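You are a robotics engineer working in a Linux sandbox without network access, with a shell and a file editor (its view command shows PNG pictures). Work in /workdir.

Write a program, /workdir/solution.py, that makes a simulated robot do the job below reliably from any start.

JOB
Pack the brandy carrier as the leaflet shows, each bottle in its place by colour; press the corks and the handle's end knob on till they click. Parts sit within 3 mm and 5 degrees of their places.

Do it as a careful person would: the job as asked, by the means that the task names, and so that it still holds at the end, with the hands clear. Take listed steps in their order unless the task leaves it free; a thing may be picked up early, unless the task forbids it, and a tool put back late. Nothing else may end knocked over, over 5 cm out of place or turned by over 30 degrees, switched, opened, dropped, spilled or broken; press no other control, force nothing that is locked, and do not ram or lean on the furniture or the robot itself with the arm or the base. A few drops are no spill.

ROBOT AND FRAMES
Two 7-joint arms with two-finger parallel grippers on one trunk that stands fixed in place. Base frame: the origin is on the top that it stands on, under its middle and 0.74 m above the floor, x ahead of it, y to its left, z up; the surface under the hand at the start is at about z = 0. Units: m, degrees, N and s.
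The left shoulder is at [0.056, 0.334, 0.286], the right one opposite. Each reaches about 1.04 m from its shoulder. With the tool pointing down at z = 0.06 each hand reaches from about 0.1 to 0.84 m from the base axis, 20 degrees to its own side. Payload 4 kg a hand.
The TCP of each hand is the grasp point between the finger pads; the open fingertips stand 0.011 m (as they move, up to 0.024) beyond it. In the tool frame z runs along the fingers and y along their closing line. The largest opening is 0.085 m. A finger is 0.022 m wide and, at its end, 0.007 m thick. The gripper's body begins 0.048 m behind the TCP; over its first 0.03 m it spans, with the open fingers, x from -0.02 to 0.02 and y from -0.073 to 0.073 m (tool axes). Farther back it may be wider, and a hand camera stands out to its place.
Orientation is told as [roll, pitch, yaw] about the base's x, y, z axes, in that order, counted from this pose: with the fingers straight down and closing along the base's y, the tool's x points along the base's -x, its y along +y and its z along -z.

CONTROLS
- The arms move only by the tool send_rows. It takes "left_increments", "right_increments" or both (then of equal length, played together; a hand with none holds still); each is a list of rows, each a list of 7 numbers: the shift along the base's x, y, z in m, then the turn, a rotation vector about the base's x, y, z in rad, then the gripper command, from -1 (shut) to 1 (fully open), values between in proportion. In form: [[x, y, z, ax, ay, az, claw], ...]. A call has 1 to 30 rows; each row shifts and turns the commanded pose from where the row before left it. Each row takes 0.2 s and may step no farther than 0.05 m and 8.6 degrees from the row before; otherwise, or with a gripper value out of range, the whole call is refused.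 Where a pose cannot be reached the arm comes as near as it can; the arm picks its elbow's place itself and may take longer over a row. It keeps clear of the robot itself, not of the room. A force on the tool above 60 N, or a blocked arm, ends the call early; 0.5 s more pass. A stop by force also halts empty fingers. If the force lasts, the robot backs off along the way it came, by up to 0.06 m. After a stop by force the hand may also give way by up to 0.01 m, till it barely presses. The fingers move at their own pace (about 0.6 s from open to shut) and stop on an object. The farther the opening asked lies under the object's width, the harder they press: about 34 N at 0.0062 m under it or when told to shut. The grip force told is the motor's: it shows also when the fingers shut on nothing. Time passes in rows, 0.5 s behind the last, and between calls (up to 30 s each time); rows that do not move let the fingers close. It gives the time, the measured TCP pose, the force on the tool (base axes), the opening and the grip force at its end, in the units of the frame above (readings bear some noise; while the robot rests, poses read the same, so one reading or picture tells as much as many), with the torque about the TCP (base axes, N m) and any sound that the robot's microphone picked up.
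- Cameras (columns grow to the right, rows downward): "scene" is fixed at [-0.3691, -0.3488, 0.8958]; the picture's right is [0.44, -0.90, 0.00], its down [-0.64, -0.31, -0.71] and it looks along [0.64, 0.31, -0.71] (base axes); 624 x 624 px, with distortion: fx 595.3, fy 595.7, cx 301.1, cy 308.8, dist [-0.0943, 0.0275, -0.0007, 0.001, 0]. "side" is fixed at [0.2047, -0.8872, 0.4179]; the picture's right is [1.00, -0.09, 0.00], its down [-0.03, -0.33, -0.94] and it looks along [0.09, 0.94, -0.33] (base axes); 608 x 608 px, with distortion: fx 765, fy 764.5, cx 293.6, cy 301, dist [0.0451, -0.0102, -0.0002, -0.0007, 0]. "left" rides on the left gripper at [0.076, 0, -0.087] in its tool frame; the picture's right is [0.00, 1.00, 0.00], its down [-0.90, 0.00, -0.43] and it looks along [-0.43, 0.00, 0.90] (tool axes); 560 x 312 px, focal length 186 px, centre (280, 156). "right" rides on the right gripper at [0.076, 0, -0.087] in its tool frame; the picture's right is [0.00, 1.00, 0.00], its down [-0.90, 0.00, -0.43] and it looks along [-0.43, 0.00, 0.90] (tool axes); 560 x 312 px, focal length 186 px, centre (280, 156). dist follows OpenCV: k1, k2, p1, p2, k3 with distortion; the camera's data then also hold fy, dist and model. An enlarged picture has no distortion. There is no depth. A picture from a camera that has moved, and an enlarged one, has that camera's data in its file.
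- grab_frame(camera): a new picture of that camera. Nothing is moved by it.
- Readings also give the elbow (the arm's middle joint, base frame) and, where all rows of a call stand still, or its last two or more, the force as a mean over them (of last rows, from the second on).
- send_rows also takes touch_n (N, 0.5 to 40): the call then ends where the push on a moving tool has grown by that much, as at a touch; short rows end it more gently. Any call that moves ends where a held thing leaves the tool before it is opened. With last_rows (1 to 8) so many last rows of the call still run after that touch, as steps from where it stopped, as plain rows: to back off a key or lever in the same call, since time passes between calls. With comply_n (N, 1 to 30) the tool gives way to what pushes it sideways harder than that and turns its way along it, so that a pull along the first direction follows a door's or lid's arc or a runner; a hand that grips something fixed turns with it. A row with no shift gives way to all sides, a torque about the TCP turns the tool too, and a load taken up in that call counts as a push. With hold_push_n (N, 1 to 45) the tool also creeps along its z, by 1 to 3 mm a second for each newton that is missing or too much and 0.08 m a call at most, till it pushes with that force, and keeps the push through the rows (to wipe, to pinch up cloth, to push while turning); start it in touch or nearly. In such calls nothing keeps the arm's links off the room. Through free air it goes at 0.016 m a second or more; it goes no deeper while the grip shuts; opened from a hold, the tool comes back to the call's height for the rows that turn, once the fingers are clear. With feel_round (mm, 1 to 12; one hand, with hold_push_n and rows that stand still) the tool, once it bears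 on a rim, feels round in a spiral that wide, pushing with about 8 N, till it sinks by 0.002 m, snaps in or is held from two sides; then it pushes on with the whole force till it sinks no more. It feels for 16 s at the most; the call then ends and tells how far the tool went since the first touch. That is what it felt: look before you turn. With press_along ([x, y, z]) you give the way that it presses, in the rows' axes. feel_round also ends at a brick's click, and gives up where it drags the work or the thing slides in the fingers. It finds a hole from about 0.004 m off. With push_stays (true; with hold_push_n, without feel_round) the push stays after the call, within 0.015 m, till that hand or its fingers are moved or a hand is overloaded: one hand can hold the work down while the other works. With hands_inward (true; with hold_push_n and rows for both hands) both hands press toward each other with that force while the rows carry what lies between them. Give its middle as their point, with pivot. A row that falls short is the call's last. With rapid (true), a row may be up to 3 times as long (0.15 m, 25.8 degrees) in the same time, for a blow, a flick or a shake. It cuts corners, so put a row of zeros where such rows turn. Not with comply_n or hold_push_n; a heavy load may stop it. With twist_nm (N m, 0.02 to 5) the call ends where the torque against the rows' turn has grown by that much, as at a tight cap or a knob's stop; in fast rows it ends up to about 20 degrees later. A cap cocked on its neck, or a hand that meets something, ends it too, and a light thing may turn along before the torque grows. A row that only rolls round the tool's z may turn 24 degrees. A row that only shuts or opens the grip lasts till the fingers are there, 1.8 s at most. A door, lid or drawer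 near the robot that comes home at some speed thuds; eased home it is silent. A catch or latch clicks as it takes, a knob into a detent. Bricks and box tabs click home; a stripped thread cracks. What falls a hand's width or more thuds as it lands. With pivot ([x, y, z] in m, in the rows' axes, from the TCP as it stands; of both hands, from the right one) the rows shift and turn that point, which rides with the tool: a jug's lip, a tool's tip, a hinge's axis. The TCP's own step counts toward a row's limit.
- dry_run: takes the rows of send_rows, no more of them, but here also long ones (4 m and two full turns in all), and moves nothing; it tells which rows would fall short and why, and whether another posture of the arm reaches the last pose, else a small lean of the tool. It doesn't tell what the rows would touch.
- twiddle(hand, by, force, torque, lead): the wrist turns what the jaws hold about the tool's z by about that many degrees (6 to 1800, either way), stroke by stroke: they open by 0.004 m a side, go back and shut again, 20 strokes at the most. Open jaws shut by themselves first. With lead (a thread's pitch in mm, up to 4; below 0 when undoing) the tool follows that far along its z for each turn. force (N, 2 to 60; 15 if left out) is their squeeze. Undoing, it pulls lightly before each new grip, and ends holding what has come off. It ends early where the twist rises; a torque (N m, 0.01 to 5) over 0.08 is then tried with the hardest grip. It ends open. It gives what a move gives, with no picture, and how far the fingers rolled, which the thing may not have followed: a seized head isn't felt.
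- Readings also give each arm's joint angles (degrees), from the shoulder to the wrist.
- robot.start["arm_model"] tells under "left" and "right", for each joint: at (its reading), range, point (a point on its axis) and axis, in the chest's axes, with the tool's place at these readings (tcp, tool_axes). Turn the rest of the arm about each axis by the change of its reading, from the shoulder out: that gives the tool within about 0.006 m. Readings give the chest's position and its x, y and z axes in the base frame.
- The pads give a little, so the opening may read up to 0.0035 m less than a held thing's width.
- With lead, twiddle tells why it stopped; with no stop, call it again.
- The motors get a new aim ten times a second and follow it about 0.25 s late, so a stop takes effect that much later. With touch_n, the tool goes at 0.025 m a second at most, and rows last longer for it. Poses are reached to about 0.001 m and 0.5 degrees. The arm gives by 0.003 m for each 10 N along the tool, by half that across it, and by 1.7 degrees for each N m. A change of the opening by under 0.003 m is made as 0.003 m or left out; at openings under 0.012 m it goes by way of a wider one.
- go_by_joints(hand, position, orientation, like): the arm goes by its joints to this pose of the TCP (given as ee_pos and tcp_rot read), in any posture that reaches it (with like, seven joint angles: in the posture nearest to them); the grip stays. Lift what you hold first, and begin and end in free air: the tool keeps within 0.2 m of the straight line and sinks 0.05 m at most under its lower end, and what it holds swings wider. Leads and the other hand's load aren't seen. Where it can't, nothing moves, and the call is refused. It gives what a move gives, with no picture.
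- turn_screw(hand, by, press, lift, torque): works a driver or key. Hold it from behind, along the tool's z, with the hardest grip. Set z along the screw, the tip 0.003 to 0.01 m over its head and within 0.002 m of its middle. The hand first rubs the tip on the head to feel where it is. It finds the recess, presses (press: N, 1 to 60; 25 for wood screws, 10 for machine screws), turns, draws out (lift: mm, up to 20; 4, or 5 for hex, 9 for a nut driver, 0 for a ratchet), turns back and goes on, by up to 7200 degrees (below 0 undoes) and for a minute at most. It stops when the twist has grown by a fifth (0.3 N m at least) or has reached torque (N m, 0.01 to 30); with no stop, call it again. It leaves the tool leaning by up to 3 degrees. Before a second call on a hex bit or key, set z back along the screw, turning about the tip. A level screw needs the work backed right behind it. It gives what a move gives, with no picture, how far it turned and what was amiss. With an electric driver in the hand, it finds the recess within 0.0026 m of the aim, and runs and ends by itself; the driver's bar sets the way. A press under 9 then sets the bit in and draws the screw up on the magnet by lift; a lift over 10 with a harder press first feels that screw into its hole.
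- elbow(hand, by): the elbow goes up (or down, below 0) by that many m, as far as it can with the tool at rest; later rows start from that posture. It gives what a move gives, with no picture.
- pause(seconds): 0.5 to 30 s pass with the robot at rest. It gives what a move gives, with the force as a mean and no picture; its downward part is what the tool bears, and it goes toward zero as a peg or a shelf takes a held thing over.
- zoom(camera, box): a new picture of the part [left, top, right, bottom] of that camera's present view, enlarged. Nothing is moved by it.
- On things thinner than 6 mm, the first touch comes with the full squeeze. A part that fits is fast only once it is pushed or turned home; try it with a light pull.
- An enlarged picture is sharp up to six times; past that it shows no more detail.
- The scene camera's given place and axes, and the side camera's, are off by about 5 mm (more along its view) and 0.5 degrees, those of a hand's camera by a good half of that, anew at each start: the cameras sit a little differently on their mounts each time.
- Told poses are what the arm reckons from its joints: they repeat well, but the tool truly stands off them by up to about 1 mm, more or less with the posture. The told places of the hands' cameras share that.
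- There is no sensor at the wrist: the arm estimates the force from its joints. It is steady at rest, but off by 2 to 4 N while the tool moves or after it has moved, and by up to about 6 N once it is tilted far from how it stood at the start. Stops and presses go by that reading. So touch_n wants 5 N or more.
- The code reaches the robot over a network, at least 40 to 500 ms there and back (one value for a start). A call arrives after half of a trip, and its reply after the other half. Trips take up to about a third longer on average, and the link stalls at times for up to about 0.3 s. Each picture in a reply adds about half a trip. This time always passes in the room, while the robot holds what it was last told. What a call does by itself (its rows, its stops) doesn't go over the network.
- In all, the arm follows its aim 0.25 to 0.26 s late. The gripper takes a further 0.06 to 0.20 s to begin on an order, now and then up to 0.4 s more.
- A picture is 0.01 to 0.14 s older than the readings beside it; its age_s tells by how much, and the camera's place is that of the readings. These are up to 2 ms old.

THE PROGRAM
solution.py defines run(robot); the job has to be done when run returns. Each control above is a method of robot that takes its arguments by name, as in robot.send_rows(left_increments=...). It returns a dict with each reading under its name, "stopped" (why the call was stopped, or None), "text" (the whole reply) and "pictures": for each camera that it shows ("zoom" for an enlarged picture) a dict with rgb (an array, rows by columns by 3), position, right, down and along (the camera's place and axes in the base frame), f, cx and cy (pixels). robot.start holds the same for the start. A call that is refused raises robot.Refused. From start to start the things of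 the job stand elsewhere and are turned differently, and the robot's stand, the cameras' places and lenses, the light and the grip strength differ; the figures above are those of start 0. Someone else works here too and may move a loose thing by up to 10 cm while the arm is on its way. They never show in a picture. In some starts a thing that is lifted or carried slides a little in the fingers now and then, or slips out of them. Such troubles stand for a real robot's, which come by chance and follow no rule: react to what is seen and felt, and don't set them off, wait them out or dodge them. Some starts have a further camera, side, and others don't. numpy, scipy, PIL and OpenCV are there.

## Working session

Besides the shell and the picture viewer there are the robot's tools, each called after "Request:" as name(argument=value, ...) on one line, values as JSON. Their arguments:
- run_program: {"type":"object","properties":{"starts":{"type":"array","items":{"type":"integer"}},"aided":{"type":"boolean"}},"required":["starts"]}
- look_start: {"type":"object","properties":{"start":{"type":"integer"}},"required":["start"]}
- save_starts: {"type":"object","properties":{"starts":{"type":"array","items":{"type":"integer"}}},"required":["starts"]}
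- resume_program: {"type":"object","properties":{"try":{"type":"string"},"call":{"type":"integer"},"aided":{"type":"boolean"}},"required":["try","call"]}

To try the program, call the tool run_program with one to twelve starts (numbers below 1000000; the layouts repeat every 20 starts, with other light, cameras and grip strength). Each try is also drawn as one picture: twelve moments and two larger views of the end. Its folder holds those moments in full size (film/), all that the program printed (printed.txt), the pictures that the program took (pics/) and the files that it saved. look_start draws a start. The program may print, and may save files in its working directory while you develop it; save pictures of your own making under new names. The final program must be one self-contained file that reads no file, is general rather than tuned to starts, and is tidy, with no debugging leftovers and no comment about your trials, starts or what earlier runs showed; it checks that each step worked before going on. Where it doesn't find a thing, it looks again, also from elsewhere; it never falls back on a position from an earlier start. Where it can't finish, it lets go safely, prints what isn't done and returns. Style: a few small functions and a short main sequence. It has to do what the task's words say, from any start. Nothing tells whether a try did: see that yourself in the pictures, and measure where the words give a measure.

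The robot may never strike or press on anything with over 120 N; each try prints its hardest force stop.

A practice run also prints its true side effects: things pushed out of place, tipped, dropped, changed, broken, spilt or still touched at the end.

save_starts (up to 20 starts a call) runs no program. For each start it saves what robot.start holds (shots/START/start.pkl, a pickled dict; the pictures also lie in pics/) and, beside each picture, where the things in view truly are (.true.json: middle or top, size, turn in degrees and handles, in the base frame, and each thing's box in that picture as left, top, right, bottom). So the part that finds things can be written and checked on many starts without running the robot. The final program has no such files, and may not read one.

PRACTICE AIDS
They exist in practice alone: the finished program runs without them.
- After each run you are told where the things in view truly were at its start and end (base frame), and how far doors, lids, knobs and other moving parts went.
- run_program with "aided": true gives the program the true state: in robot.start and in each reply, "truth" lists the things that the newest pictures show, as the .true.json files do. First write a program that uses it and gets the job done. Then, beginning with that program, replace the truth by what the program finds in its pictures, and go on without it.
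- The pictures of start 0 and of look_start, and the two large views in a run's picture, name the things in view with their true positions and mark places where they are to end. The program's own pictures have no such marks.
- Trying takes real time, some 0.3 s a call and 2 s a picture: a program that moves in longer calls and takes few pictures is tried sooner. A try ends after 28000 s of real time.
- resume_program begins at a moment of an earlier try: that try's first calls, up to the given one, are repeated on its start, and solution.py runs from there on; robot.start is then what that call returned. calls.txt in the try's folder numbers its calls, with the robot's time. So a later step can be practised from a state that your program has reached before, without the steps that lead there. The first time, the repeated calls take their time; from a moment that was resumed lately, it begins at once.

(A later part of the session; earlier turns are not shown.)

```bash
cd /workdir; ls; wc -l src/*.py dev/*.py; cat build.sh
```

```text
build.sh
dev
pics
runs
shots
solution.py
src
src_v1
start0
tmp
  169 src/p1_geometry.py
  172 src/p2_models.py
  117 src/p3_vision.py
   83 src/p4_survey.py
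  163 src/p5_arm.py
  212 src/p6_scene.py
  300 src/p7_job.py
   41 dev/cal2.py
   49 dev/cal3.py
   68 dev/cal4.py
    5 dev/dbg.py
   54 dev/dims.py
   16 dev/dims2.py
    6 dev/dims3.py
   17 dev/dims4.py
   11 dev/dims5.py
   20 dev/fits.py
   83 dev/geom.py
   75 dev/hooks.py
   33 dev/layout.py
   21 dev/plan_test.py
   64 dev/probe.py
   15 dev/surv.py
 1794 total
#!/bin/bash
cd /workdir
cat src/p*.py > solution.py
[ "$1" = final ] || cat dev/hooks.py >> solution.py
python3 -c "import ast;ast.parse(open('solution.py').read())" && wc -l solution.py
```

```bash
cd /workdir; cat src/p1*.py src/p2*.py
```

```text
"""Packs the brandy carrier: divider cards, bottles, corks, handle rod and end knob.

Lengths are in mm and angles in degrees; a pose is a 4 x 4 matrix. Things are found by their
colours in views from above, and placed exactly by fitting their outlines to enlarged pictures.
"""
import functools
import itertools
from collections import namedtuple

import cv2
import numpy as np
from scipy.optimize import least_squares
from scipy.spatial.transform import Rotation


class Trouble(Exception):
    """A step did not go as planned."""


# ---------------------------------------------------------------- poses


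def shift(x=0.0, y=0.0, z=0.0):
    pose = np.eye(4)
    pose[:3, 3] = x, y, z
    return pose


def turn(x=0.0, y=0.0, z=0.0):
    """The pose turned by this rotation vector."""
    pose = np.eye(4)
    pose[:3, :3] = cv2.Rodrigues(np.radians([x, y, z]).astype(float))[0]
    return pose


def nudge(six):
    """The pose for a shift and a rotation vector."""
    return shift(*six[:3]) @ turn(*six[3:])


def difference(start, end):
    """The shift and the rotation vector, in base axes, that lead from one pose to the other."""
    rotation = Rotation.from_matrix(end[:3, :3] @ start[:3, :3].T)
    return np.r_[end[:3, 3] - start[:3, 3], rotation.as_rotvec(degrees=True)]


def apply(pose, points):
    return np.asarray(points) @ pose[:3, :3].T + pose[:3, 3]


def inverse(pose):
    return np.linalg.inv(pose)


def length(vectors):
    return np.linalg.norm(vectors, axis=-1)


def unit(vectors):
    return vectors / (length(vectors)[..., None] + 1e-9)


def bearing(vector):
    return np.degrees(np.arctan2(vector[1], vector[0]))


def wrap(angle):
    return (angle + 180) % 360 - 180


def raised(pose, *heights):
    return [shift(z=height) @ pose for height in heights]


def pointing(heading, tilt=0.0):
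    """The tool pointing down, its camera toward heading; with tilt the fingers lead that way."""
    return turn(z=heading) @ turn(x=180) @ turn(y=tilt)


# ---------------------------------------------------------------- shapes


def span(x, y, z):
    """A box, as its lowest and highest corner, from its ranges; a single r stands for -r..r."""
    return np.array([(-r, r) if np.isscalar(r) else sorted(r) for r in (x, y, z)], float).T


def grid(*axes):
    return np.array(list(itertools.product(*axes)), float)


def ring(radius, z, count=32):
    angles = np.linspace(0, 2 * np.pi, count + 1)
    return np.c_[radius * np.cos(angles), radius * np.sin(angles), np.full(count + 1, z)]


def rectangle(x, y, z):
    (x0, y0, _), (x1, y1, _) = span(x, y, 0)
    return np.array([[x0, y0, z], [x1, y0, z], [x1, y1, z], [x0, y1, z], [x0, y0, z]])


def frame(x, y, z):
    """The edges of a box."""
    low, high = (rectangle(x, y, level) for level in z)
    return [low, high, *np.stack([low[:4], high[:4]], axis=1)]


class Shape:
    """A solid of boxes and of a profile [(radius, z), ...] turned about z.
    Its edges (polylines) and its colours ({colour: points}) show a camera where it is."""

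    def __init__(self, boxes=(), profile=(), edges=(), colours=None):
        self.boxes, self.edges, self.colours = list(boxes), list(edges), colours
        self.cones = [(low, high) for low, high in zip(profile, profile[1:]) if high[1] > low[1]]
        corners = np.concatenate(self.boxes + [span(r, r, (z, z)) for r, z in profile])
        self.bounds = np.array([corners.min(axis=0), corners.max(axis=0)])
        self.middle = self.bounds.mean(axis=0)

    def distance(self, points):
        """Roughly how far the points lie outside the solid (inside: below 0)."""
        gaps = [np.maximum(low - points, points - high) for low, high in self.boxes]
        radius, z = length(points[:, :2]), points[:, 2]
        for (r0, z0), (r1, z1) in self.cones:
            gaps.append(np.c_[radius - np.interp(z, (z0, z1), (r0, r1)), np.maximum(z0 - z, z - z1)])
        return np.min([length(np.maximum(gap, 0)) + np.minimum(gap.max(axis=1), 0) for gap in gaps], axis=0)

    def skin(self, spacing):
        """Points all over the surface."""
        points = []
        for low, high in self.boxes:
            block = grid(*(np.linspace(a, b, int((b - a) / spacing) + 2) for a, b in zip(low, high)))
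            points.append(block[((block == low) | (block == high)).any(axis=1)])
        for low, high in self.cones:
            for radius, z in np.linspace(low, high, int((high[1] - low[1]) / spacing) + 2):
                points.append(ring(radius, z, int(2 * np.pi * radius / spacing) + 4))
        return np.concatenate(points)

    def outline(self, eye):
        """Points on the edges and on the contours seen from eye, and the lines' directions there."""
        lines = list(self.edges)
        for (r0, z0), (r1, z1) in self.cones:
            cosine = (r0 + (r1 - r0) * (eye[2] - z0) / (z1 - z0)) / length(eye[:2])
            for side in (-1, 1) if abs(cosine) < 1 else ():
                spin = turn(z=bearing(eye) + side * np.degrees(np.arccos(cosine)))
                lines.append(apply(spin, [[r0, 0, z0], [r1, 0, z1]]))
        spacing = np.clip(length(self.bounds[1] - self.bounds[0]) / 60, 0.8, 3)
        pieces = [np.linspace(a, b, int(length(b - a) / spacing) + 2)
                  for line in lines for a, b in zip(line, line[1:])]
        starts, ends = np.concatenate([p[:-1] for p in pieces]), np.concatenate([p[1:] for p in pieces])
        return (starts + ends) / 2, unit(ends - starts)


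class Thing:
    """A shape that stands somewhere."""

    def __init__(self, shape, pose):
        self.shape, self.pose = shape, pose

    def middle(self):
        return apply(self.pose, self.shape.middle)

    def distance(self, points, most):
        """How far the points lie from the thing, told up to `most`."""
        local = apply(inverse(self.pose), points)
        near = ((local > self.shape.bounds[0] - most) & (local < self.shape.bounds[1] + most)).all(axis=-1)
        gaps = np.full(near.shape, float(most))
        if near.any():
            gaps[near] = np.minimum(self.shape.distance(local[near]), most)
        return gaps


# ---------------------------------------------------------------- the parts, the room and the hand

FLOOR, RIM, POST_TOP, HOLE = 8, 58, 169, 152    # heights in the carrier; its plum logo faces -y
SIDES = (-1, 1)

CARRIER = Shape(
    boxes=[span(74, 49.4, (0, FLOOR)), span(66, 1.5, (0, RIM))]
    + [span(74, (43.5 * s, 49.4 * s), (0, RIM)) for s in SIDES]
    + [span((66 * s, 74 * s), 49.4, (0, RIM)) for s in SIDES]
    + [span((66 * s, 74 * s), 14, (0, POST_TOP)) for s in SIDES],
    edges=frame(74, 49.4, (0, RIM)) + [rectangle(66, 43.5, RIM), rectangle(66, 1.5, RIM)]
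    + [edge for s in SIDES for edge in frame((66 * s, 74 * s), 14, (RIM, POST_TOP))[1:]]
    + [apply(shift(z=HOLE) @ turn(y=90), ring(6.7, x, 20)) for x in (-74, -66, 66, 74)],
    colours={"wood": np.r_[grid((-66, -22, 22, 66), (-43, 0, 43), (8, 52)), grid((-70, 70), (0,), (90, 125, 160))]})
CARD = Shape(boxes=[span(43, 1.5, (0, 50))],
             edges=[rectangle(43, 1.5, 50), *(grid((43 * s,), np.linspace(-1.2, 1.2, 16), (50,)) for s in SIDES)],
             colours={"wood": grid((-35, -20, 0, 20, 35), (0,), (25, 35, 45))})
BOTTLE = Shape(profile=[(20, 0), (20.2, 22), (20.2, 70), (20, 77), (18.5, 82), (10.7, 96.5), (10.6, 118)],
               edges=[ring(20.2, 22), ring(20.2, 70), ring(18.5, 82), ring(10.7, 112), ring(10.6, 118)],
               colours={"label": np.r_[ring(16, 30, 8), ring(16, 60, 8), ring(12, 85, 8), [[0, 0, 100]]]})
CORK = Shape(profile=[(4.5, 0), (6.8, 4), (7, 14.5), (11.85, 14.5), (11.85, 25)],
             edges=[ring(4.5, 0, 16), ring(11.85, 14.5), ring(11.85, 25)],
             colours={"brown": np.r_[ring(7, 19, 6), [[0, 0, 14], [0, 0, 24]]]})
KNOB = Shape(profile=[(10.85, 0), (10.85, 19), (8, 22)], edges=[ring(10.85, 0), ring(6.9, 0), ring(10.85, 19), ring(8, 22)],
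             colours={"brown": np.r_[ring(6, 5, 6), ring(6, 16, 6)]})
ROD = Shape(profile=[(8, 0), (11, 3), (11, 20), (6, 20), (6, 179), (4.4, 181)],
            edges=[ring(8, 0), ring(11, 3), ring(11, 20), ring(6, 179, 72), ring(4.4, 181, 16)],
            colours={"brown": ring(5, 10, 4), "wood": grid((0,), (0,), range(30, 180, 12))})

# The fixed rail that offers rod and knob, the stand of the cards and the plate beside them.
RACK = Shape(
    boxes=[span(19, (-85, 185), (0, 8)), span(19, (-58, -48), (0, 24)), span(19, (60, 70), (0, 24)),
           span(19, (155, 173), (0, 17)), span((-133, -30), (55, 145), (0, 20)),
           span((-257, -171), (42, 178), (0, 18))],
    colours={"dark": np.r_[grid((-14, 14), range(-70, 180, 30), (8,)), grid((-120, -45), (100,), (20,)),
                           grid((-250, -214, -178), (48, 85, 135, 172), (18,))],
             "wood": np.r_[grid((0,), range(-60, 90, 20), (26,)), grid((-110, -81, -52), (75, 125), (45,))]})
LEAFLET_LEAN = turn(y=30)
LEAFLET = Shape(boxes=[span((-6, 10), 215, (-5, 302)), span((0, 110), 180, (0, 200))],
                colours={"wood": np.r_[grid((0,), (-175, -150, -120, -92), (16, 44, 72)),
                                       grid((0,), (140, 2, -134), (112, 202)), [[0, 2, 30]]]})

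SHOULDER = np.array([60, 330, 286])
ROOM = [Thing(Shape(boxes=[span(2000, 2000, (-100, 0))]), shift()),
        Thing(Shape(boxes=[span((-145, 75), 34, (70, 120))], profile=[(52, 0), (52, 100), (24, 100), (24, 900)]), shift()),
        *(Thing(Shape(profile=[(50, 0), (50, 200), (75, 200), (75, 340)]), shift(60, 330 * s)) for s in SIDES)]

# The hand camera's nominal place in the tool frame, and edges of the open hand in its view.
CAMERA = shift(76.2, 0.1, -86.7) @ turn(y=-25.48) @ turn(z=90)
HAND_EDGES = np.array([
    [[-10.8, 42.5, -24.5], [-10.7, 42.5, 3.5]], [[-5, 42.5, 11.2], [5, 42.5, 11.2]],
    [[10.5, 45, 8.5], [10.5, 49.3, 8.5]], [[11, 44.5, -26], [11, 48.3, -26]],
    [[11.15, 49, -22], [11.15, 49, -2]], [[7.1, 55.85, -21], [7.15, 55.8, -11]],
    [[-20.5, 46.95, -25.95], [-19.7, 37.45, -37.15]], [[9.6, 8.2, -47.65], [9.6, 14.4, -47.65]],
    [[10, 6.65, -48.2], [10, 0.85, -49.8]], [[10.5, 15.3, -49.25], [10.5, 15.35, -51.5]]])
OPEN_HAND = Shape(boxes=[span(1, 1, 1)], edges=[*HAND_EDGES, *HAND_EDGES * [1, -1, 1]])
WRIST = Shape(boxes=[span(20, 38, (-80, -48)), span((66, 100), 16, (-118, -84)), span((30, 80), 8, (-135, -105)),
                     span((0, 82), 47, (-185, -140)), span((-62, -30), 25, (-138, -88))],
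              profile=[(48, -340), (48, -140), (42, -135), (40, -75)])


def fingertip(opening):
    """How far the fingertips stand beyond the TCP."""
    return min(np.sqrt(57.2 ** 2 - (opening / 2 - 4.9) ** 2) - 32, 24.5)


def fingers(opening):
    """The two fingers with their links, in the tool frame."""
    half, tip = opening / 2, fingertip(opening)
    sections = [(11, 0, 7, -38, 0), (7.5, 0, 13.5, -38, -17), (20, 1, 14, -60, -39), (14, 7, 31, -115, -42)]
    return Shape(boxes=[span(x, (s * (half + y0), s * (half + y1)), (tip + z0, tip + z1))
                        for x, y0, y1, z0, z1 in sections for s in SIDES])


@functools.lru_cache
def hand_points(opening):
    """Points all over the hand, with the room that each wants round it."""
    near, far = fingers(opening).skin(6), WRIST.skin(16)
    points = np.r_[near, far]
    return points, np.interp(-points[:, 2], (40, 50, 110, 200), (0, 2, 2, 8))


# ---------------------------------------------------------------- how each kind of part is handled

HALF_TURNS = [shift(), turn(z=180)]
ANY_TURN = [turn(z=angle) for angle in range(0, 360, 15)]
ALONG_Y = turn(z=90) @ turn(y=90)       # as rod and knob lie on the rail

Hold = namedtuple("Hold", "drawback width pose")


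def hold(drawback, width, place, tilt=0, depth=0, aside=0):
    """A way to hold a part: the tool leans by tilt, and its fingertips reach `depth` past this place on the part."""
    return Hold(drawback, width, place @ pointing(0, tilt) @ shift(aside, 0, depth - fingertip(width)))


def resting(shape, tilt, spacing=20):
    """The poses, one for each heading, in which the shape rests on the origin with its axis tilted so."""
    pose = turn(y=tilt) @ shift(*-shape.middle)
    pose = shift(z=-apply(pose, shape.skin(3))[:, 2].min()) @ pose
    return [turn(z=heading) @ pose for heading in range(0, 360, spacing if tilt % 180 else 360)]


# holds:  how the fingers may take it, and slack: how much wider they come for it;
# spins:  turns that leave it the same, and tilts: those of its axis at which it rests on the table;
# above:  its pose, counted from its seat, from where it comes down;
# legs:   the runs of such poses that lead it home, each of them aimed anew;
# beyond: how far past its seat it is pushed to feel it; clicks: whether it is then pressed on.
Kind = namedtuple("Kind", "shape holds slack spins tilts above legs beyond clicks", defaults=((), 6, False))

CORNER_FIRST = [shift(x, 0, z) @ turn(y=tilt)
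                for x, z, tilt in ((-2, 58, 3), (-2, 50, 3), (2, 49.5, 3), (2.5, 44, 3), (2, 38, 0), (2, 0, 0))]
KINDS = {
    "carrier": Kind(CARRIER, [hold(0, 8, shift(70 * s, 0, 142) @ turn(z=90 * t)) for s in SIDES for t in SIDES],
                    24, [shift()], (), shift(z=30)),
    "card": Kind(CARD, [hold(abs(tilt - 6) / 15, 3, shift(x, 0, 40), tilt, 8)
                        for x, tilt in ((-22, 4), (-22, 8), (-20, 15), (-18, 25), (10, -15), (15, -25))],
                 24, HALF_TURNS, (), shift(z=176), [CORNER_FIRST]),
    "bottle": Kind(BOTTLE, [*(hold(((tilt - 5) / 25) ** 2, 21.2, shift(z=108), tilt, 10 - abs(tilt) / 8)
                              for tilt in range(-40, 41, 10)),
                            *(hold(3, 40.4, shift(z=58), tilt * s, 10) for tilt in (45, 90) for s in SIDES)],
                   24, ANY_TURN, (0, 90), shift(z=176), [[shift(z=58), shift()]]),
    "cork": Kind(CORK, [*(hold(((tilt - 8) / 25) ** 2, 24, shift(z=20), tilt, 7 - abs(tilt) / 11)
                          for tilt in (-45, *range(-40, 41, 10), 45)),
                        *(hold(2, 24, shift(z=20), tilt * s, 5) for tilt in (65, 90) for s in SIDES),
                        *(hold(2, 24, shift(z=20), 135 * s, 0.5, -6 * s) for s in SIDES)],
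                 24, ANY_TURN, (0, 64.3, 90, 180), shift(z=71), [[shift(z=20), shift()]], clicks=True),
    "rod": Kind(ROD, [hold(abs(tilt + 120) / 20 + (7 - depth) / 2, 22, shift(z=8.5 - depth / 2), tilt, depth)
                      for depth in (7, 4) for tilt in (-120, -115, -110)],
                24, HALF_TURNS, (91.8,), shift(43, 0, -171),
                [[shift(z=start), shift(z=end)] for start, end in ((-171, -153), (-153, -31), (-31, -13), (-13, 0))],
                beyond=0),
    "knob": Kind(KNOB, [hold(abs(tilt - 90) / 15, 22, shift(z=13.5), tilt * s, max(4.5 - abs(tilt - 90) / 8, 2))
                        for tilt in (90, 82, 75, 45, 135) for s in SIDES],
                 12, ANY_TURN, (90, 0, 180), shift(43, 0, 22), [[shift(z=22), shift()]], beyond=2, clicks=True)}


class Part(Thing):
    """A part of the job, with its seat on the part that takes it. Its pose is None while it is not known."""

    def __init__(self, name, base=None, seat=None):
        self.name, self.kind, self.base, self.seat = name, KINDS[name.split()[-1]], base, seat
        super().__init__(self.kind.shape, None)
        self.colours = {name.split()[0] if colour == "label" else colour: points
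                        for colour, points in self.shape.colours.items()}
        self.packed = self.clicked = False
        self.home = None        # where it was last taken from
        self.handler = None     # the arm that put it in, and that tool's pose counted from its seat

    def goal(self):
        return self.base.pose @ self.seat

    def way_in(self):
        """The direction in which it goes home."""
        return self.goal()[:3, 2] * -np.sign(self.kind.legs[0][0][2, 3])

    def done(self):
        return self.packed and self.clicked >= self.kind.clicks


def leaflet_steps(carrier):
    """The parts in the leaflet's order: cards, back row, front row, corks, rod, knob."""
    cells = zip(("red", "black", "blue", "purple", "yellow", "green"), grid((22.5, -22.5), (-45, 0, 45)))
    bottles = [Part(f"{colour} bottle", carrier, shift(x, y, FLOOR)) for colour, (y, x) in cells]
    return [*(Part(f"{side} card", carrier, shift(22.5 * s, 0, FLOOR) @ turn(z=90))
              for side, s in zip(("left", "right"), SIDES)),
            *bottles,
            *(Part(f"{bottle.name}'s cork", bottle, shift(z=105.5)) for bottle in bottles),
            Part("handle rod", carrier, shift(94.5, 0, HOLE) @ turn(y=-90)),
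            Part("end knob", carrier, shift(-74, 0, HOLE) @ turn(y=-90))]
```

```bash
cd /workdir; cat src/p3*.py src/p4*.py src/p5*.py
```

```text
# ---------------------------------------------------------------- fitting outlines to pictures


class View:
    """A picture with the pose of its camera and the hand that may hide part of it."""

    def __init__(self, picture, pose, hand=()):
        self.rgb, self.pose, self.hand = picture["rgb"], pose, list(hand)
        self.focal, self.centre = picture["f"], np.array([picture["cx"], picture["cy"]]) - 0.5
        self.size = np.array(self.rgb.shape[1::-1])
        self.lab = cv2.cvtColor(self.rgb.astype(np.float32) / 255, cv2.COLOR_RGB2Lab)

    def pixels(self, points):
        local = apply(inverse(self.pose), points)
        return self.centre + self.focal * local[..., :2] / np.maximum(local[..., 2:], 1)

    def shows(self, points, things):
        """Which points lie in the picture, with none of the things in front of them."""
        pixels = self.pixels(points)
        shown = ((pixels > 2) & (pixels < self.size - 3)).all(axis=1)
        rays = points[:, None] + unit(self.pose[:3, 3] - points)[:, None] * np.arange(1.5, 200, 2)[:, None]
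        rays = np.where(length(rays - self.pose[:3, 3])[..., None] > 45, rays, rays[:, :1])
        for thing in things:
            shown[shown] = (thing.distance(rays[shown], 0) > -0.2).all(axis=1)
        return shown


def sample(image, pixels):
    return cv2.remap(image, pixels.astype(np.float32), None, cv2.INTER_LINEAR)


class Trace:
    """The visible outline of a thing in one view, and the picture's edges near it."""

    def __init__(self, view, thing, others):
        points, directions = thing.shape.outline(apply(inverse(thing.pose), view.pose[:3, 3]))
        shown = view.shows(apply(thing.pose, points), [thing, *others, *view.hand])
        self.view, self.points, self.directions = view, points[shown], directions[shown]
        depth = length(apply(thing.pose, self.points) - view.pose[:3, 3])
        self.scale = np.median(depth) / view.focal if shown.any() else 1    # mm a pixel

    def project(self, pose):
        return self.view.pixels(apply(pose, self.points))

    def normals(self, pose):
        along = self.view.pixels(apply(pose, self.points + 0.1 * self.directions)) - self.project(pose)
        return unit(along[:, ::-1] * [1, -1])

    def match(self, pose_for, amounts, changes, blur):
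        """How well the outline lies on edges after each of these small changes of the amounts."""
        pixels, normals = self.project(pose_for(amounts)), self.normals(pose_for(amounts)).astype(np.float32)
        slopes = np.array([self.project(pose_for(amounts + step)) - pixels for step in 0.1 * np.eye(6)]) / 0.1
        sigma = max(blur / self.scale, 1)
        image = cv2.GaussianBlur(self.view.lab, (0, 0), sigma)
        down, right = (2.5 * sigma * part for part in np.gradient(image, axis=(0, 1)))
        tensor = np.dstack([(right * right).sum(2), 2 * (right * down).sum(2), (down * down).sum(2)])
        found = sample(tensor, pixels + np.tensordot(changes, slopes, 1))
        across = np.einsum("kni,ni->kn", found, normals[:, [0, 0, 1]] * normals[:, [0, 1, 1]])
        contrast = np.sqrt(np.maximum(across, 0))
        return (contrast / (contrast + 20)).sum(axis=1)

    def latch(self, pose, window):
        """Notes the sharpest edge within `window` of each point."""
        pixels, self.across = self.project(pose), self.normals(pose)
        reach = int(window / self.scale) + 2
        steps = np.arange(-reach - 1, reach + 2)
        strips = sample(cv2.GaussianBlur(self.view.lab, (0, 0), 0.9),
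                        pixels[:, None] + self.across[:, None] * steps[:, None])
        contrast = length(strips[:, 2:] - strips[:, :-2])
        before, peak, after = contrast[:, :-2], contrast[:, 1:-1], contrast[:, 2:]
        rating = peak * ((peak >= before) & (peak > after)) * (1 - 0.6 * (steps[2:-2] / reach) ** 2)
        best = np.arange(len(pixels)), rating.argmax(axis=1)
        fraction = (before - after)[best] / np.minimum(2 * (before + after - 2 * peak)[best], -1e-6)
        self.edges = pixels + self.across * (steps[2:-2][best[1]] + np.clip(fraction, -0.5, 0.5))[:, None]
        self.found = rating[best] > 2.5

    def misses(self, pose):
        """How far the points are from their edges, in mm."""
        return (((self.project(pose) - self.edges) * self.across).sum(axis=1) * self.scale)[self.found]


def fit(thing, views, play, pivot=None, others=(), tolerance=0.2):
    """The pose that lays the thing's outline on the views' edges, and the share of it that then does.
    It may have shifted along and turned about the pivot's axes (or its own) by the six amounts of play."""
    pivot = thing.pose if pivot is None else pivot
    local = inverse(pivot) @ thing.pose

    def pose_for(amounts):
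        return pivot @ nudge(amounts * play) @ local

    def trace(amounts):
        traces = [Trace(view, Thing(thing.shape, pose_for(amounts)), others) for view in views]
        return [trace for trace in traces if len(trace.points) > 8]

    random, amounts = np.random.default_rng(0), np.zeros(6)
    traces = trace(amounts)
    for share in (1, 0.4, 0.15) if traces else ():
        tries = share * random.uniform(-1, 1, (2500, 6)) * random.uniform(0.4, 1, (2500, 1)) * np.sign(play)
        score = sum(trace.match(pose_for, amounts, tries, share * max(play[:3]) / 5) for trace in traces)
        amounts = amounts + tries[np.argmax(score * (1 - 0.02 * length(amounts + tries) ** 2))]
    traces = trace(amounts)
    if not traces:
        return thing.pose, 0
    count = sum(len(trace.points) for trace in traces)

    def residuals(values):
        misses = np.concatenate([trace.misses(pose_for(values)) for trace in traces]) / tolerance
        return np.r_[misses / (1 + misses ** 2) ** 0.35 * np.sqrt(80 / count), 2 * values]

    for window in (1.2, 0.8, 0.5):
        for trace in traces:
            trace.latch(pose_for(amounts), window)
        amounts = least_squares(residuals, amounts, max_nfev=8).x
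    hits = sum((np.abs(t.misses(pose_for(amounts))) < 0.2 + 0.5 * t.scale).sum() for t in traces)
    return pose_for(amounts), hits / count


# ---------------------------------------------------------------- finding things by colour

CELL, CORNER, CELLS = 4, (-80, -600), (215, 335)    # the searched part of the table, as a raster


def colour_masks(rgb):
    """Which pixels have which colour, with the table taken as white."""
    rgb = rgb.astype(np.float32)
    bright, spread = rgb.max(axis=2), np.ptp(rgb, axis=2)
    pale = (spread < 0.2 * bright) & (bright >= np.median(bright))
    white = np.median(rgb[pale], axis=0) if pale.any() else np.float32(190)
    hue, saturation, value = cv2.split(cv2.cvtColor(rgb / white, cv2.COLOR_RGB2HSV))

    def hues(low, high, least_saturation=0.33, least_value=0.1):
        return ((hue - low) % 360 < high - low) & (saturation > least_saturation) & (value > least_value)

    grey = (saturation < 0.35) | (np.abs(hue - 225) < 40)
    return {"red": hues(-20, 12), "brown": hues(14, 29.5), "wood": hues(28.5, 42), "yellow": hues(43, 60, 0.55, 0.4),
            "green": hues(90, 150), "blue": hues(200, 230, 0.55, 0.35), "purple": hues(250, 300),
            "dark": grey & (value < 0.58), "black": value < 0.25}


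class Survey:
    """Views of the table from several sides, in which things are found one after the other."""

    def __init__(self, views):
        self.views, self.masks = views, [colour_masks(view.rgb) for view in views]
        self.open = [np.ones(view.rgb.shape[:2], np.float32) for view in views]
        for view, pixels in zip(views, self.open):
            for thing in view.hand:
                self.paint_out(thing, view, pixels)

    @staticmethod
    def paint_out(thing, view, pixels):
        shape = thing.shape
        for piece in [Shape(boxes=[box]) for box in shape.boxes] + [Shape(profile=cone) for cone in shape.cones]:
            points = apply(thing.pose, piece.skin(15))
            points = points[apply(inverse(view.pose), points)[:, 2] > 20]
            if len(points):
                hull = cv2.convexHull(view.pixels(points).round().astype(np.int32))
                cv2.fillConvexPoly(pixels, hull, 0)
                cv2.polylines(pixels, [hull], True, 0, 2)

    def set_aside(self, thing):
        """Leaves the thing's pixels out of later searches."""
        for view, pixels in zip(self.views, self.open):
            self.paint_out(thing, view, pixels)

    def layer(self, colour, z):
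        """For each cell at this height, about the share of the views that see the colour there."""
        sums = np.zeros((*CELLS[::-1], 2), np.float32)
        for view, masks, pixels in zip(self.views, self.masks, self.open):
            lens = np.array([[view.focal, 0, view.centre[0]], [0, view.focal, view.centre[1]], [0, 0, 1]])
            plane = np.array([[CELL, 0, CORNER[0]], [0, CELL, CORNER[1]], [0, 0, z], [0, 0, 1]])
            sums += cv2.warpPerspective(np.dstack([masks[colour] * pixels, pixels]), lens @ inverse(view.pose)[:3] @ plane,
                                        CELLS, flags=cv2.INTER_LINEAR | cv2.WARP_INVERSE_MAP)
        return sums[..., 0] / (sums[..., 1] + 1)

    def find(self, colours, rests):
        """Where the coloured points fit best, in one of the rests and shifted over the table; and how well."""
        layers, best = {}, (None, -1)
        for rest in rests:
            total = []
            for colour, points in colours.items():
                for x, y, z in np.round(apply(rest, points) / CELL).astype(int):
                    if (colour, z) not in layers:
                        layers[colour, z] = np.pad(self.layer(colour, z * CELL), 100)
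                    total.append(layers[colour, z][100 + y:100 + y + CELLS[1], 100 + x:100 + x + CELLS[0]])
            _, score, _, cell = cv2.minMaxLoc(cv2.GaussianBlur(sum(total) / len(total), (0, 0), 0.7))
            if score > best[1]:
                best = shift(*np.add(CORNER, CELL * np.array(cell))) @ rest, score
        return best

    def find_loose(self, part):
        """The pose of a part that rests on the table, its usual way up unless another fits clearly better; or None."""
        finds = [self.find(part.colours, resting(part.shape, tilt)) for tilt in part.kind.tilts]
        pose, score = max(finds, key=lambda found: found[1] + 0.15 * (found is finds[0]), default=(None, 0))
        if score < 0.2:
            return None
        self.set_aside(Thing(part.shape, pose))
        return pose


# ---------------------------------------------------------------- the arms

UPPER_ARM, FOREARM, HAND = 420.8, 314.3, 309.7


class Arm:
    """One arm with its gripper and its hand camera."""

    def __init__(self, robot, side):
        self.robot, self.side, self.sign = robot, side, 1 if side == "left" else -1
        self.shoulder = SHOULDER * [1, self.sign, 1]
        self.rest = shift(260, 490 * self.sign, 380) @ pointing(40 * self.sign, 10)
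        self.camera = CAMERA            # where the camera truly sits on the tool
        self.bias = np.zeros(3)         # the camera's reckoning of the TCP less the arm's
        self.lift = 0                   # what its reckoning of heights lacks
        self.claw, self.heard = 1, ""
        self.part = self.hold = None    # the part in the fingers and how it was taken
        self.grasp = None               # its pose in the tool frame
        self.mishaps = []               # poses at which something went wrong
        self.note(robot.start)

    def note(self, reply):
        self.reply, self.opening = reply, 1000 * self.read("grip_width", reply)
        self.pose = shift(*1000 * self.read("ee_pos", reply) + self.bias)
        self.pose[:3, :3] = Rotation.from_euler("xyz", self.read("tcp_rot", reply), degrees=True).as_matrix()
        self.pose = self.pose @ turn(y=180)
        self.load()

    def read(self, name, reply=None):
        return np.array((reply or self.reply)[f"{self.side}_{name}"])

    def hand(self):
        return [Thing(fingers(self.opening), self.pose), Thing(WRIST, self.pose)]

    def load(self):
        """The part in the fingers, placed where the hand now is."""
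        if self.part is None:
            return []
        self.part.pose = self.pose @ self.grasp
        return [self.part]

    def posture(self, pose):
        """The elbow's place and the wrist's three angles, with the elbow straight above; None out of reach."""
        wrist = apply(pose, [0, 0, -HAND])
        ray = wrist - self.shoulder
        reach = length(ray)
        if not 270 < reach < 715:
            return None
        rise = np.arcsin(ray[2] / reach) + np.arccos((UPPER_ARM ** 2 + reach ** 2 - FOREARM ** 2) / (2 * UPPER_ARM * reach))
        facing = turn(z=bearing(ray))
        elbow = self.shoulder + apply(facing, [UPPER_ARM * np.cos(rise), 0, UPPER_ARM * np.sin(rise)])
        forearm, side, x, z = unit(wrist - elbow), facing[:3, 1], pose[:3, 0], pose[:3, 2]
        hinge = unit(np.cross(forearm, z))
        angles = np.degrees([np.arctan2(np.cross(side, hinge) @ forearm, side @ hinge), np.arccos(forearm @ z),
                             np.arctan2(x @ hinge, x @ np.cross(z, hinge))])
        return (elbow, angles) if abs(angles[0]) < 90 and 15 < angles[1] < 111 and abs(angles[2]) < 160 else None

    def strain(self, pose):
        """How awkward the pose is for the arm; infinite out of reach, or unless the fingers close level and from above."""
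        posture = self.posture(pose) if abs(pose[2, 1]) < 0.06 and pose[2, 2] < -0.66 else None
        if posture is None:
            return np.inf
        reach = length(apply(pose, [0, 0, -HAND]) - self.shoulder)
        across = min(self.sign * pose[1, 3], 0)
        return (np.sum(((posture[1] - [0, 65, 0]) / [65, 55, 130]) ** 4) + ((reach - 480) / 230) ** 6 + (across / 200) ** 2
                + sum(4 * np.exp(-length(difference(pose, bad) / np.repeat([100, 25], 3)) ** 2) for bad in self.mishaps))

    def polar(self, pose):
        """The wrist's bearing and range from the shoulder, the TCP's height, and the tool's heading and tilt."""
        ray = apply(pose, [0, 0, -HAND]) - self.shoulder
        heading, tilt = bearing(pose[:2, 1]) + 90, bearing([-pose[2, 2], pose[2, 0]])
        return np.array([bearing(ray), length(ray[:2]), pose[2, 3], wrap(heading - bearing(ray)), tilt])

    def arc(self, start, end, height, detour=None):
        """Level poses at this height that swing round the shoulder from above start to above end;
        with a detour, at that range."""
        corners = np.linspace(self.polar(start), self.polar(end), 4)
        if detour:
            corners[1:3, 0], corners[1:3, 1] = corners[::3, 0], detour
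        steps = [np.linspace(a, b, int(np.max(np.abs(b - a) / [3, 25, np.inf, 7, 6])) + 2)[1:]
                 for a, b in zip(corners, corners[1:])]
        poses = [shift(*self.shoulder) @ turn(z=angle) @ shift(reach) @ pointing(heading, tilt) @ shift(z=HAND)
                 for angle, reach, _, heading, tilt in np.concatenate([corners[:1], *steps])]
        return [shift(z=height - pose[2, 3]) @ pose for pose in poses]

    def follow(self, poses, step=35, against=None, **options):
        """Moves through the poses in straight rows of `step` at most, and the arm `against` the opposite way.
        Tells why it stopped early, if it did."""
        changes = []
        for start, end in zip([self.pose, *poses], poses):
            change = difference(start, end)
            count = int(max(length(change[:3]) / step, length(change[3:]) / 8)) + 1
            changes += [np.r_[change[:3] / 1000, np.radians(change[3:])] / count] * count
        movers = [(self, 1)] + [(against, -1)] * bool(against)
        for first in range(0, len(changes), 30):
            reply = self.robot.send_rows(**options, **{
                f"{arm.side}_increments": [[*sign * change, arm.claw] for change in changes[first:first + 30]]
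                for arm, sign in movers})
            for arm, _ in movers:
                arm.note(reply)
            self.heard += reply["text"].partition("heard:")[2]
            if reply["stopped"] or "out of reach" in reply["text"]:
                return reply["stopped"] or "out of reach"
        return None

    def move(self, poses, **options):
        reason = self.follow(poses, **options)
        if reason:
            raise Trouble(f"the {self.side} hand stopped on its way: {reason}")

    def grip(self, opening):
        self.claw = min(opening / 42.5 - 1, 1)
        self.follow([self.pose])

    def grips(self):
        """Whether the fingers stand as wide as the part that they should hold."""
        return self.part is not None and max(self.hold.width - 3.5, 1.2) < self.opening < self.hold.width + 1.5

    def raise_elbow(self):
        """Brings the elbow back up if it has wandered to the side."""
        posture = self.posture(self.pose)
        if posture is None or length(posture[0] - 1000 * self.read("elbow")) > 90:
            self.note(self.robot.elbow(hand=self.side, by=0.2))

    def unwind(self):
        """Rises and goes to the rest pose by the joints, so that the elbow stands straight above again."""
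        self.follow(raised(self.pose, self.rest[2, 3] - self.pose[2, 3]))
        angles = Rotation.from_matrix((self.rest @ turn(y=180))[:3, :3]).as_euler("xyz", degrees=True)
        self.note(self.robot.go_by_joints(hand=self.side, position=list(self.rest[:3, 3] / 1000),
                                          orientation=list(angles), like=[-40, -15, 0, 110, 0, 75, 0]))

    def view(self, box=None):
        """A new picture from the hand camera, or of a part of its view, enlarged."""
        if box is None:
            picture = self.robot.grab_frame(camera=self.side)["pictures"][self.side]
        else:
            picture = self.robot.zoom(camera=self.side, box=[int(edge) for edge in box])["pictures"]["zoom"]
        told = shift(*1000 * np.array(picture["position"]) + [0, 0, self.lift])
        told[:3, :3] = Rotation.from_matrix(np.c_[picture["right"], picture["down"], picture["along"]]).as_matrix()
        self.pose = told @ inverse(CAMERA)
        self.bias = self.pose[:3, 3] - 1000 * self.read("ee_pos")
        self.load()
        return View(picture, self.pose @ self.camera, self.hand())

    def look_at(self, thing):
        """A picture enlarged to the thing."""
        local = apply(inverse(self.pose @ self.camera) @ thing.pose, thing.shape.skin(20))
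        pixels = np.clip(186.2 * local[:, :2] / np.maximum(local[:, 2:], 1), [-280, -156], [280, 156])
        low, high, full = pixels.min(axis=0) - 14, pixels.max(axis=0) + 14, np.array([280, 156])
        half = full * np.clip(np.max((high - low) / 2 / full), 1 / 6, 1)
        middle = full + np.clip((low + high) / 2, half - full, full - half)
        return self.view(np.r_[middle - half, middle + half])

    def calibrate(self, views):
        """Finds where the camera sits on the tool, from pictures of the open fingers."""
        views = [View(dict(rgb=v.rgb, f=v.focal, cx=v.centre[0] + 0.5, cy=v.centre[1] + 0.5), shift()) for v in views]
        tool = inverse(CAMERA)
        for play in (10, 3):
            tool, share = fit(Thing(OPEN_HAND, tool), views, [play] * 3 + [1.2] * 3, tolerance=0.04)
        self.camera = inverse(tool)
        return share
```

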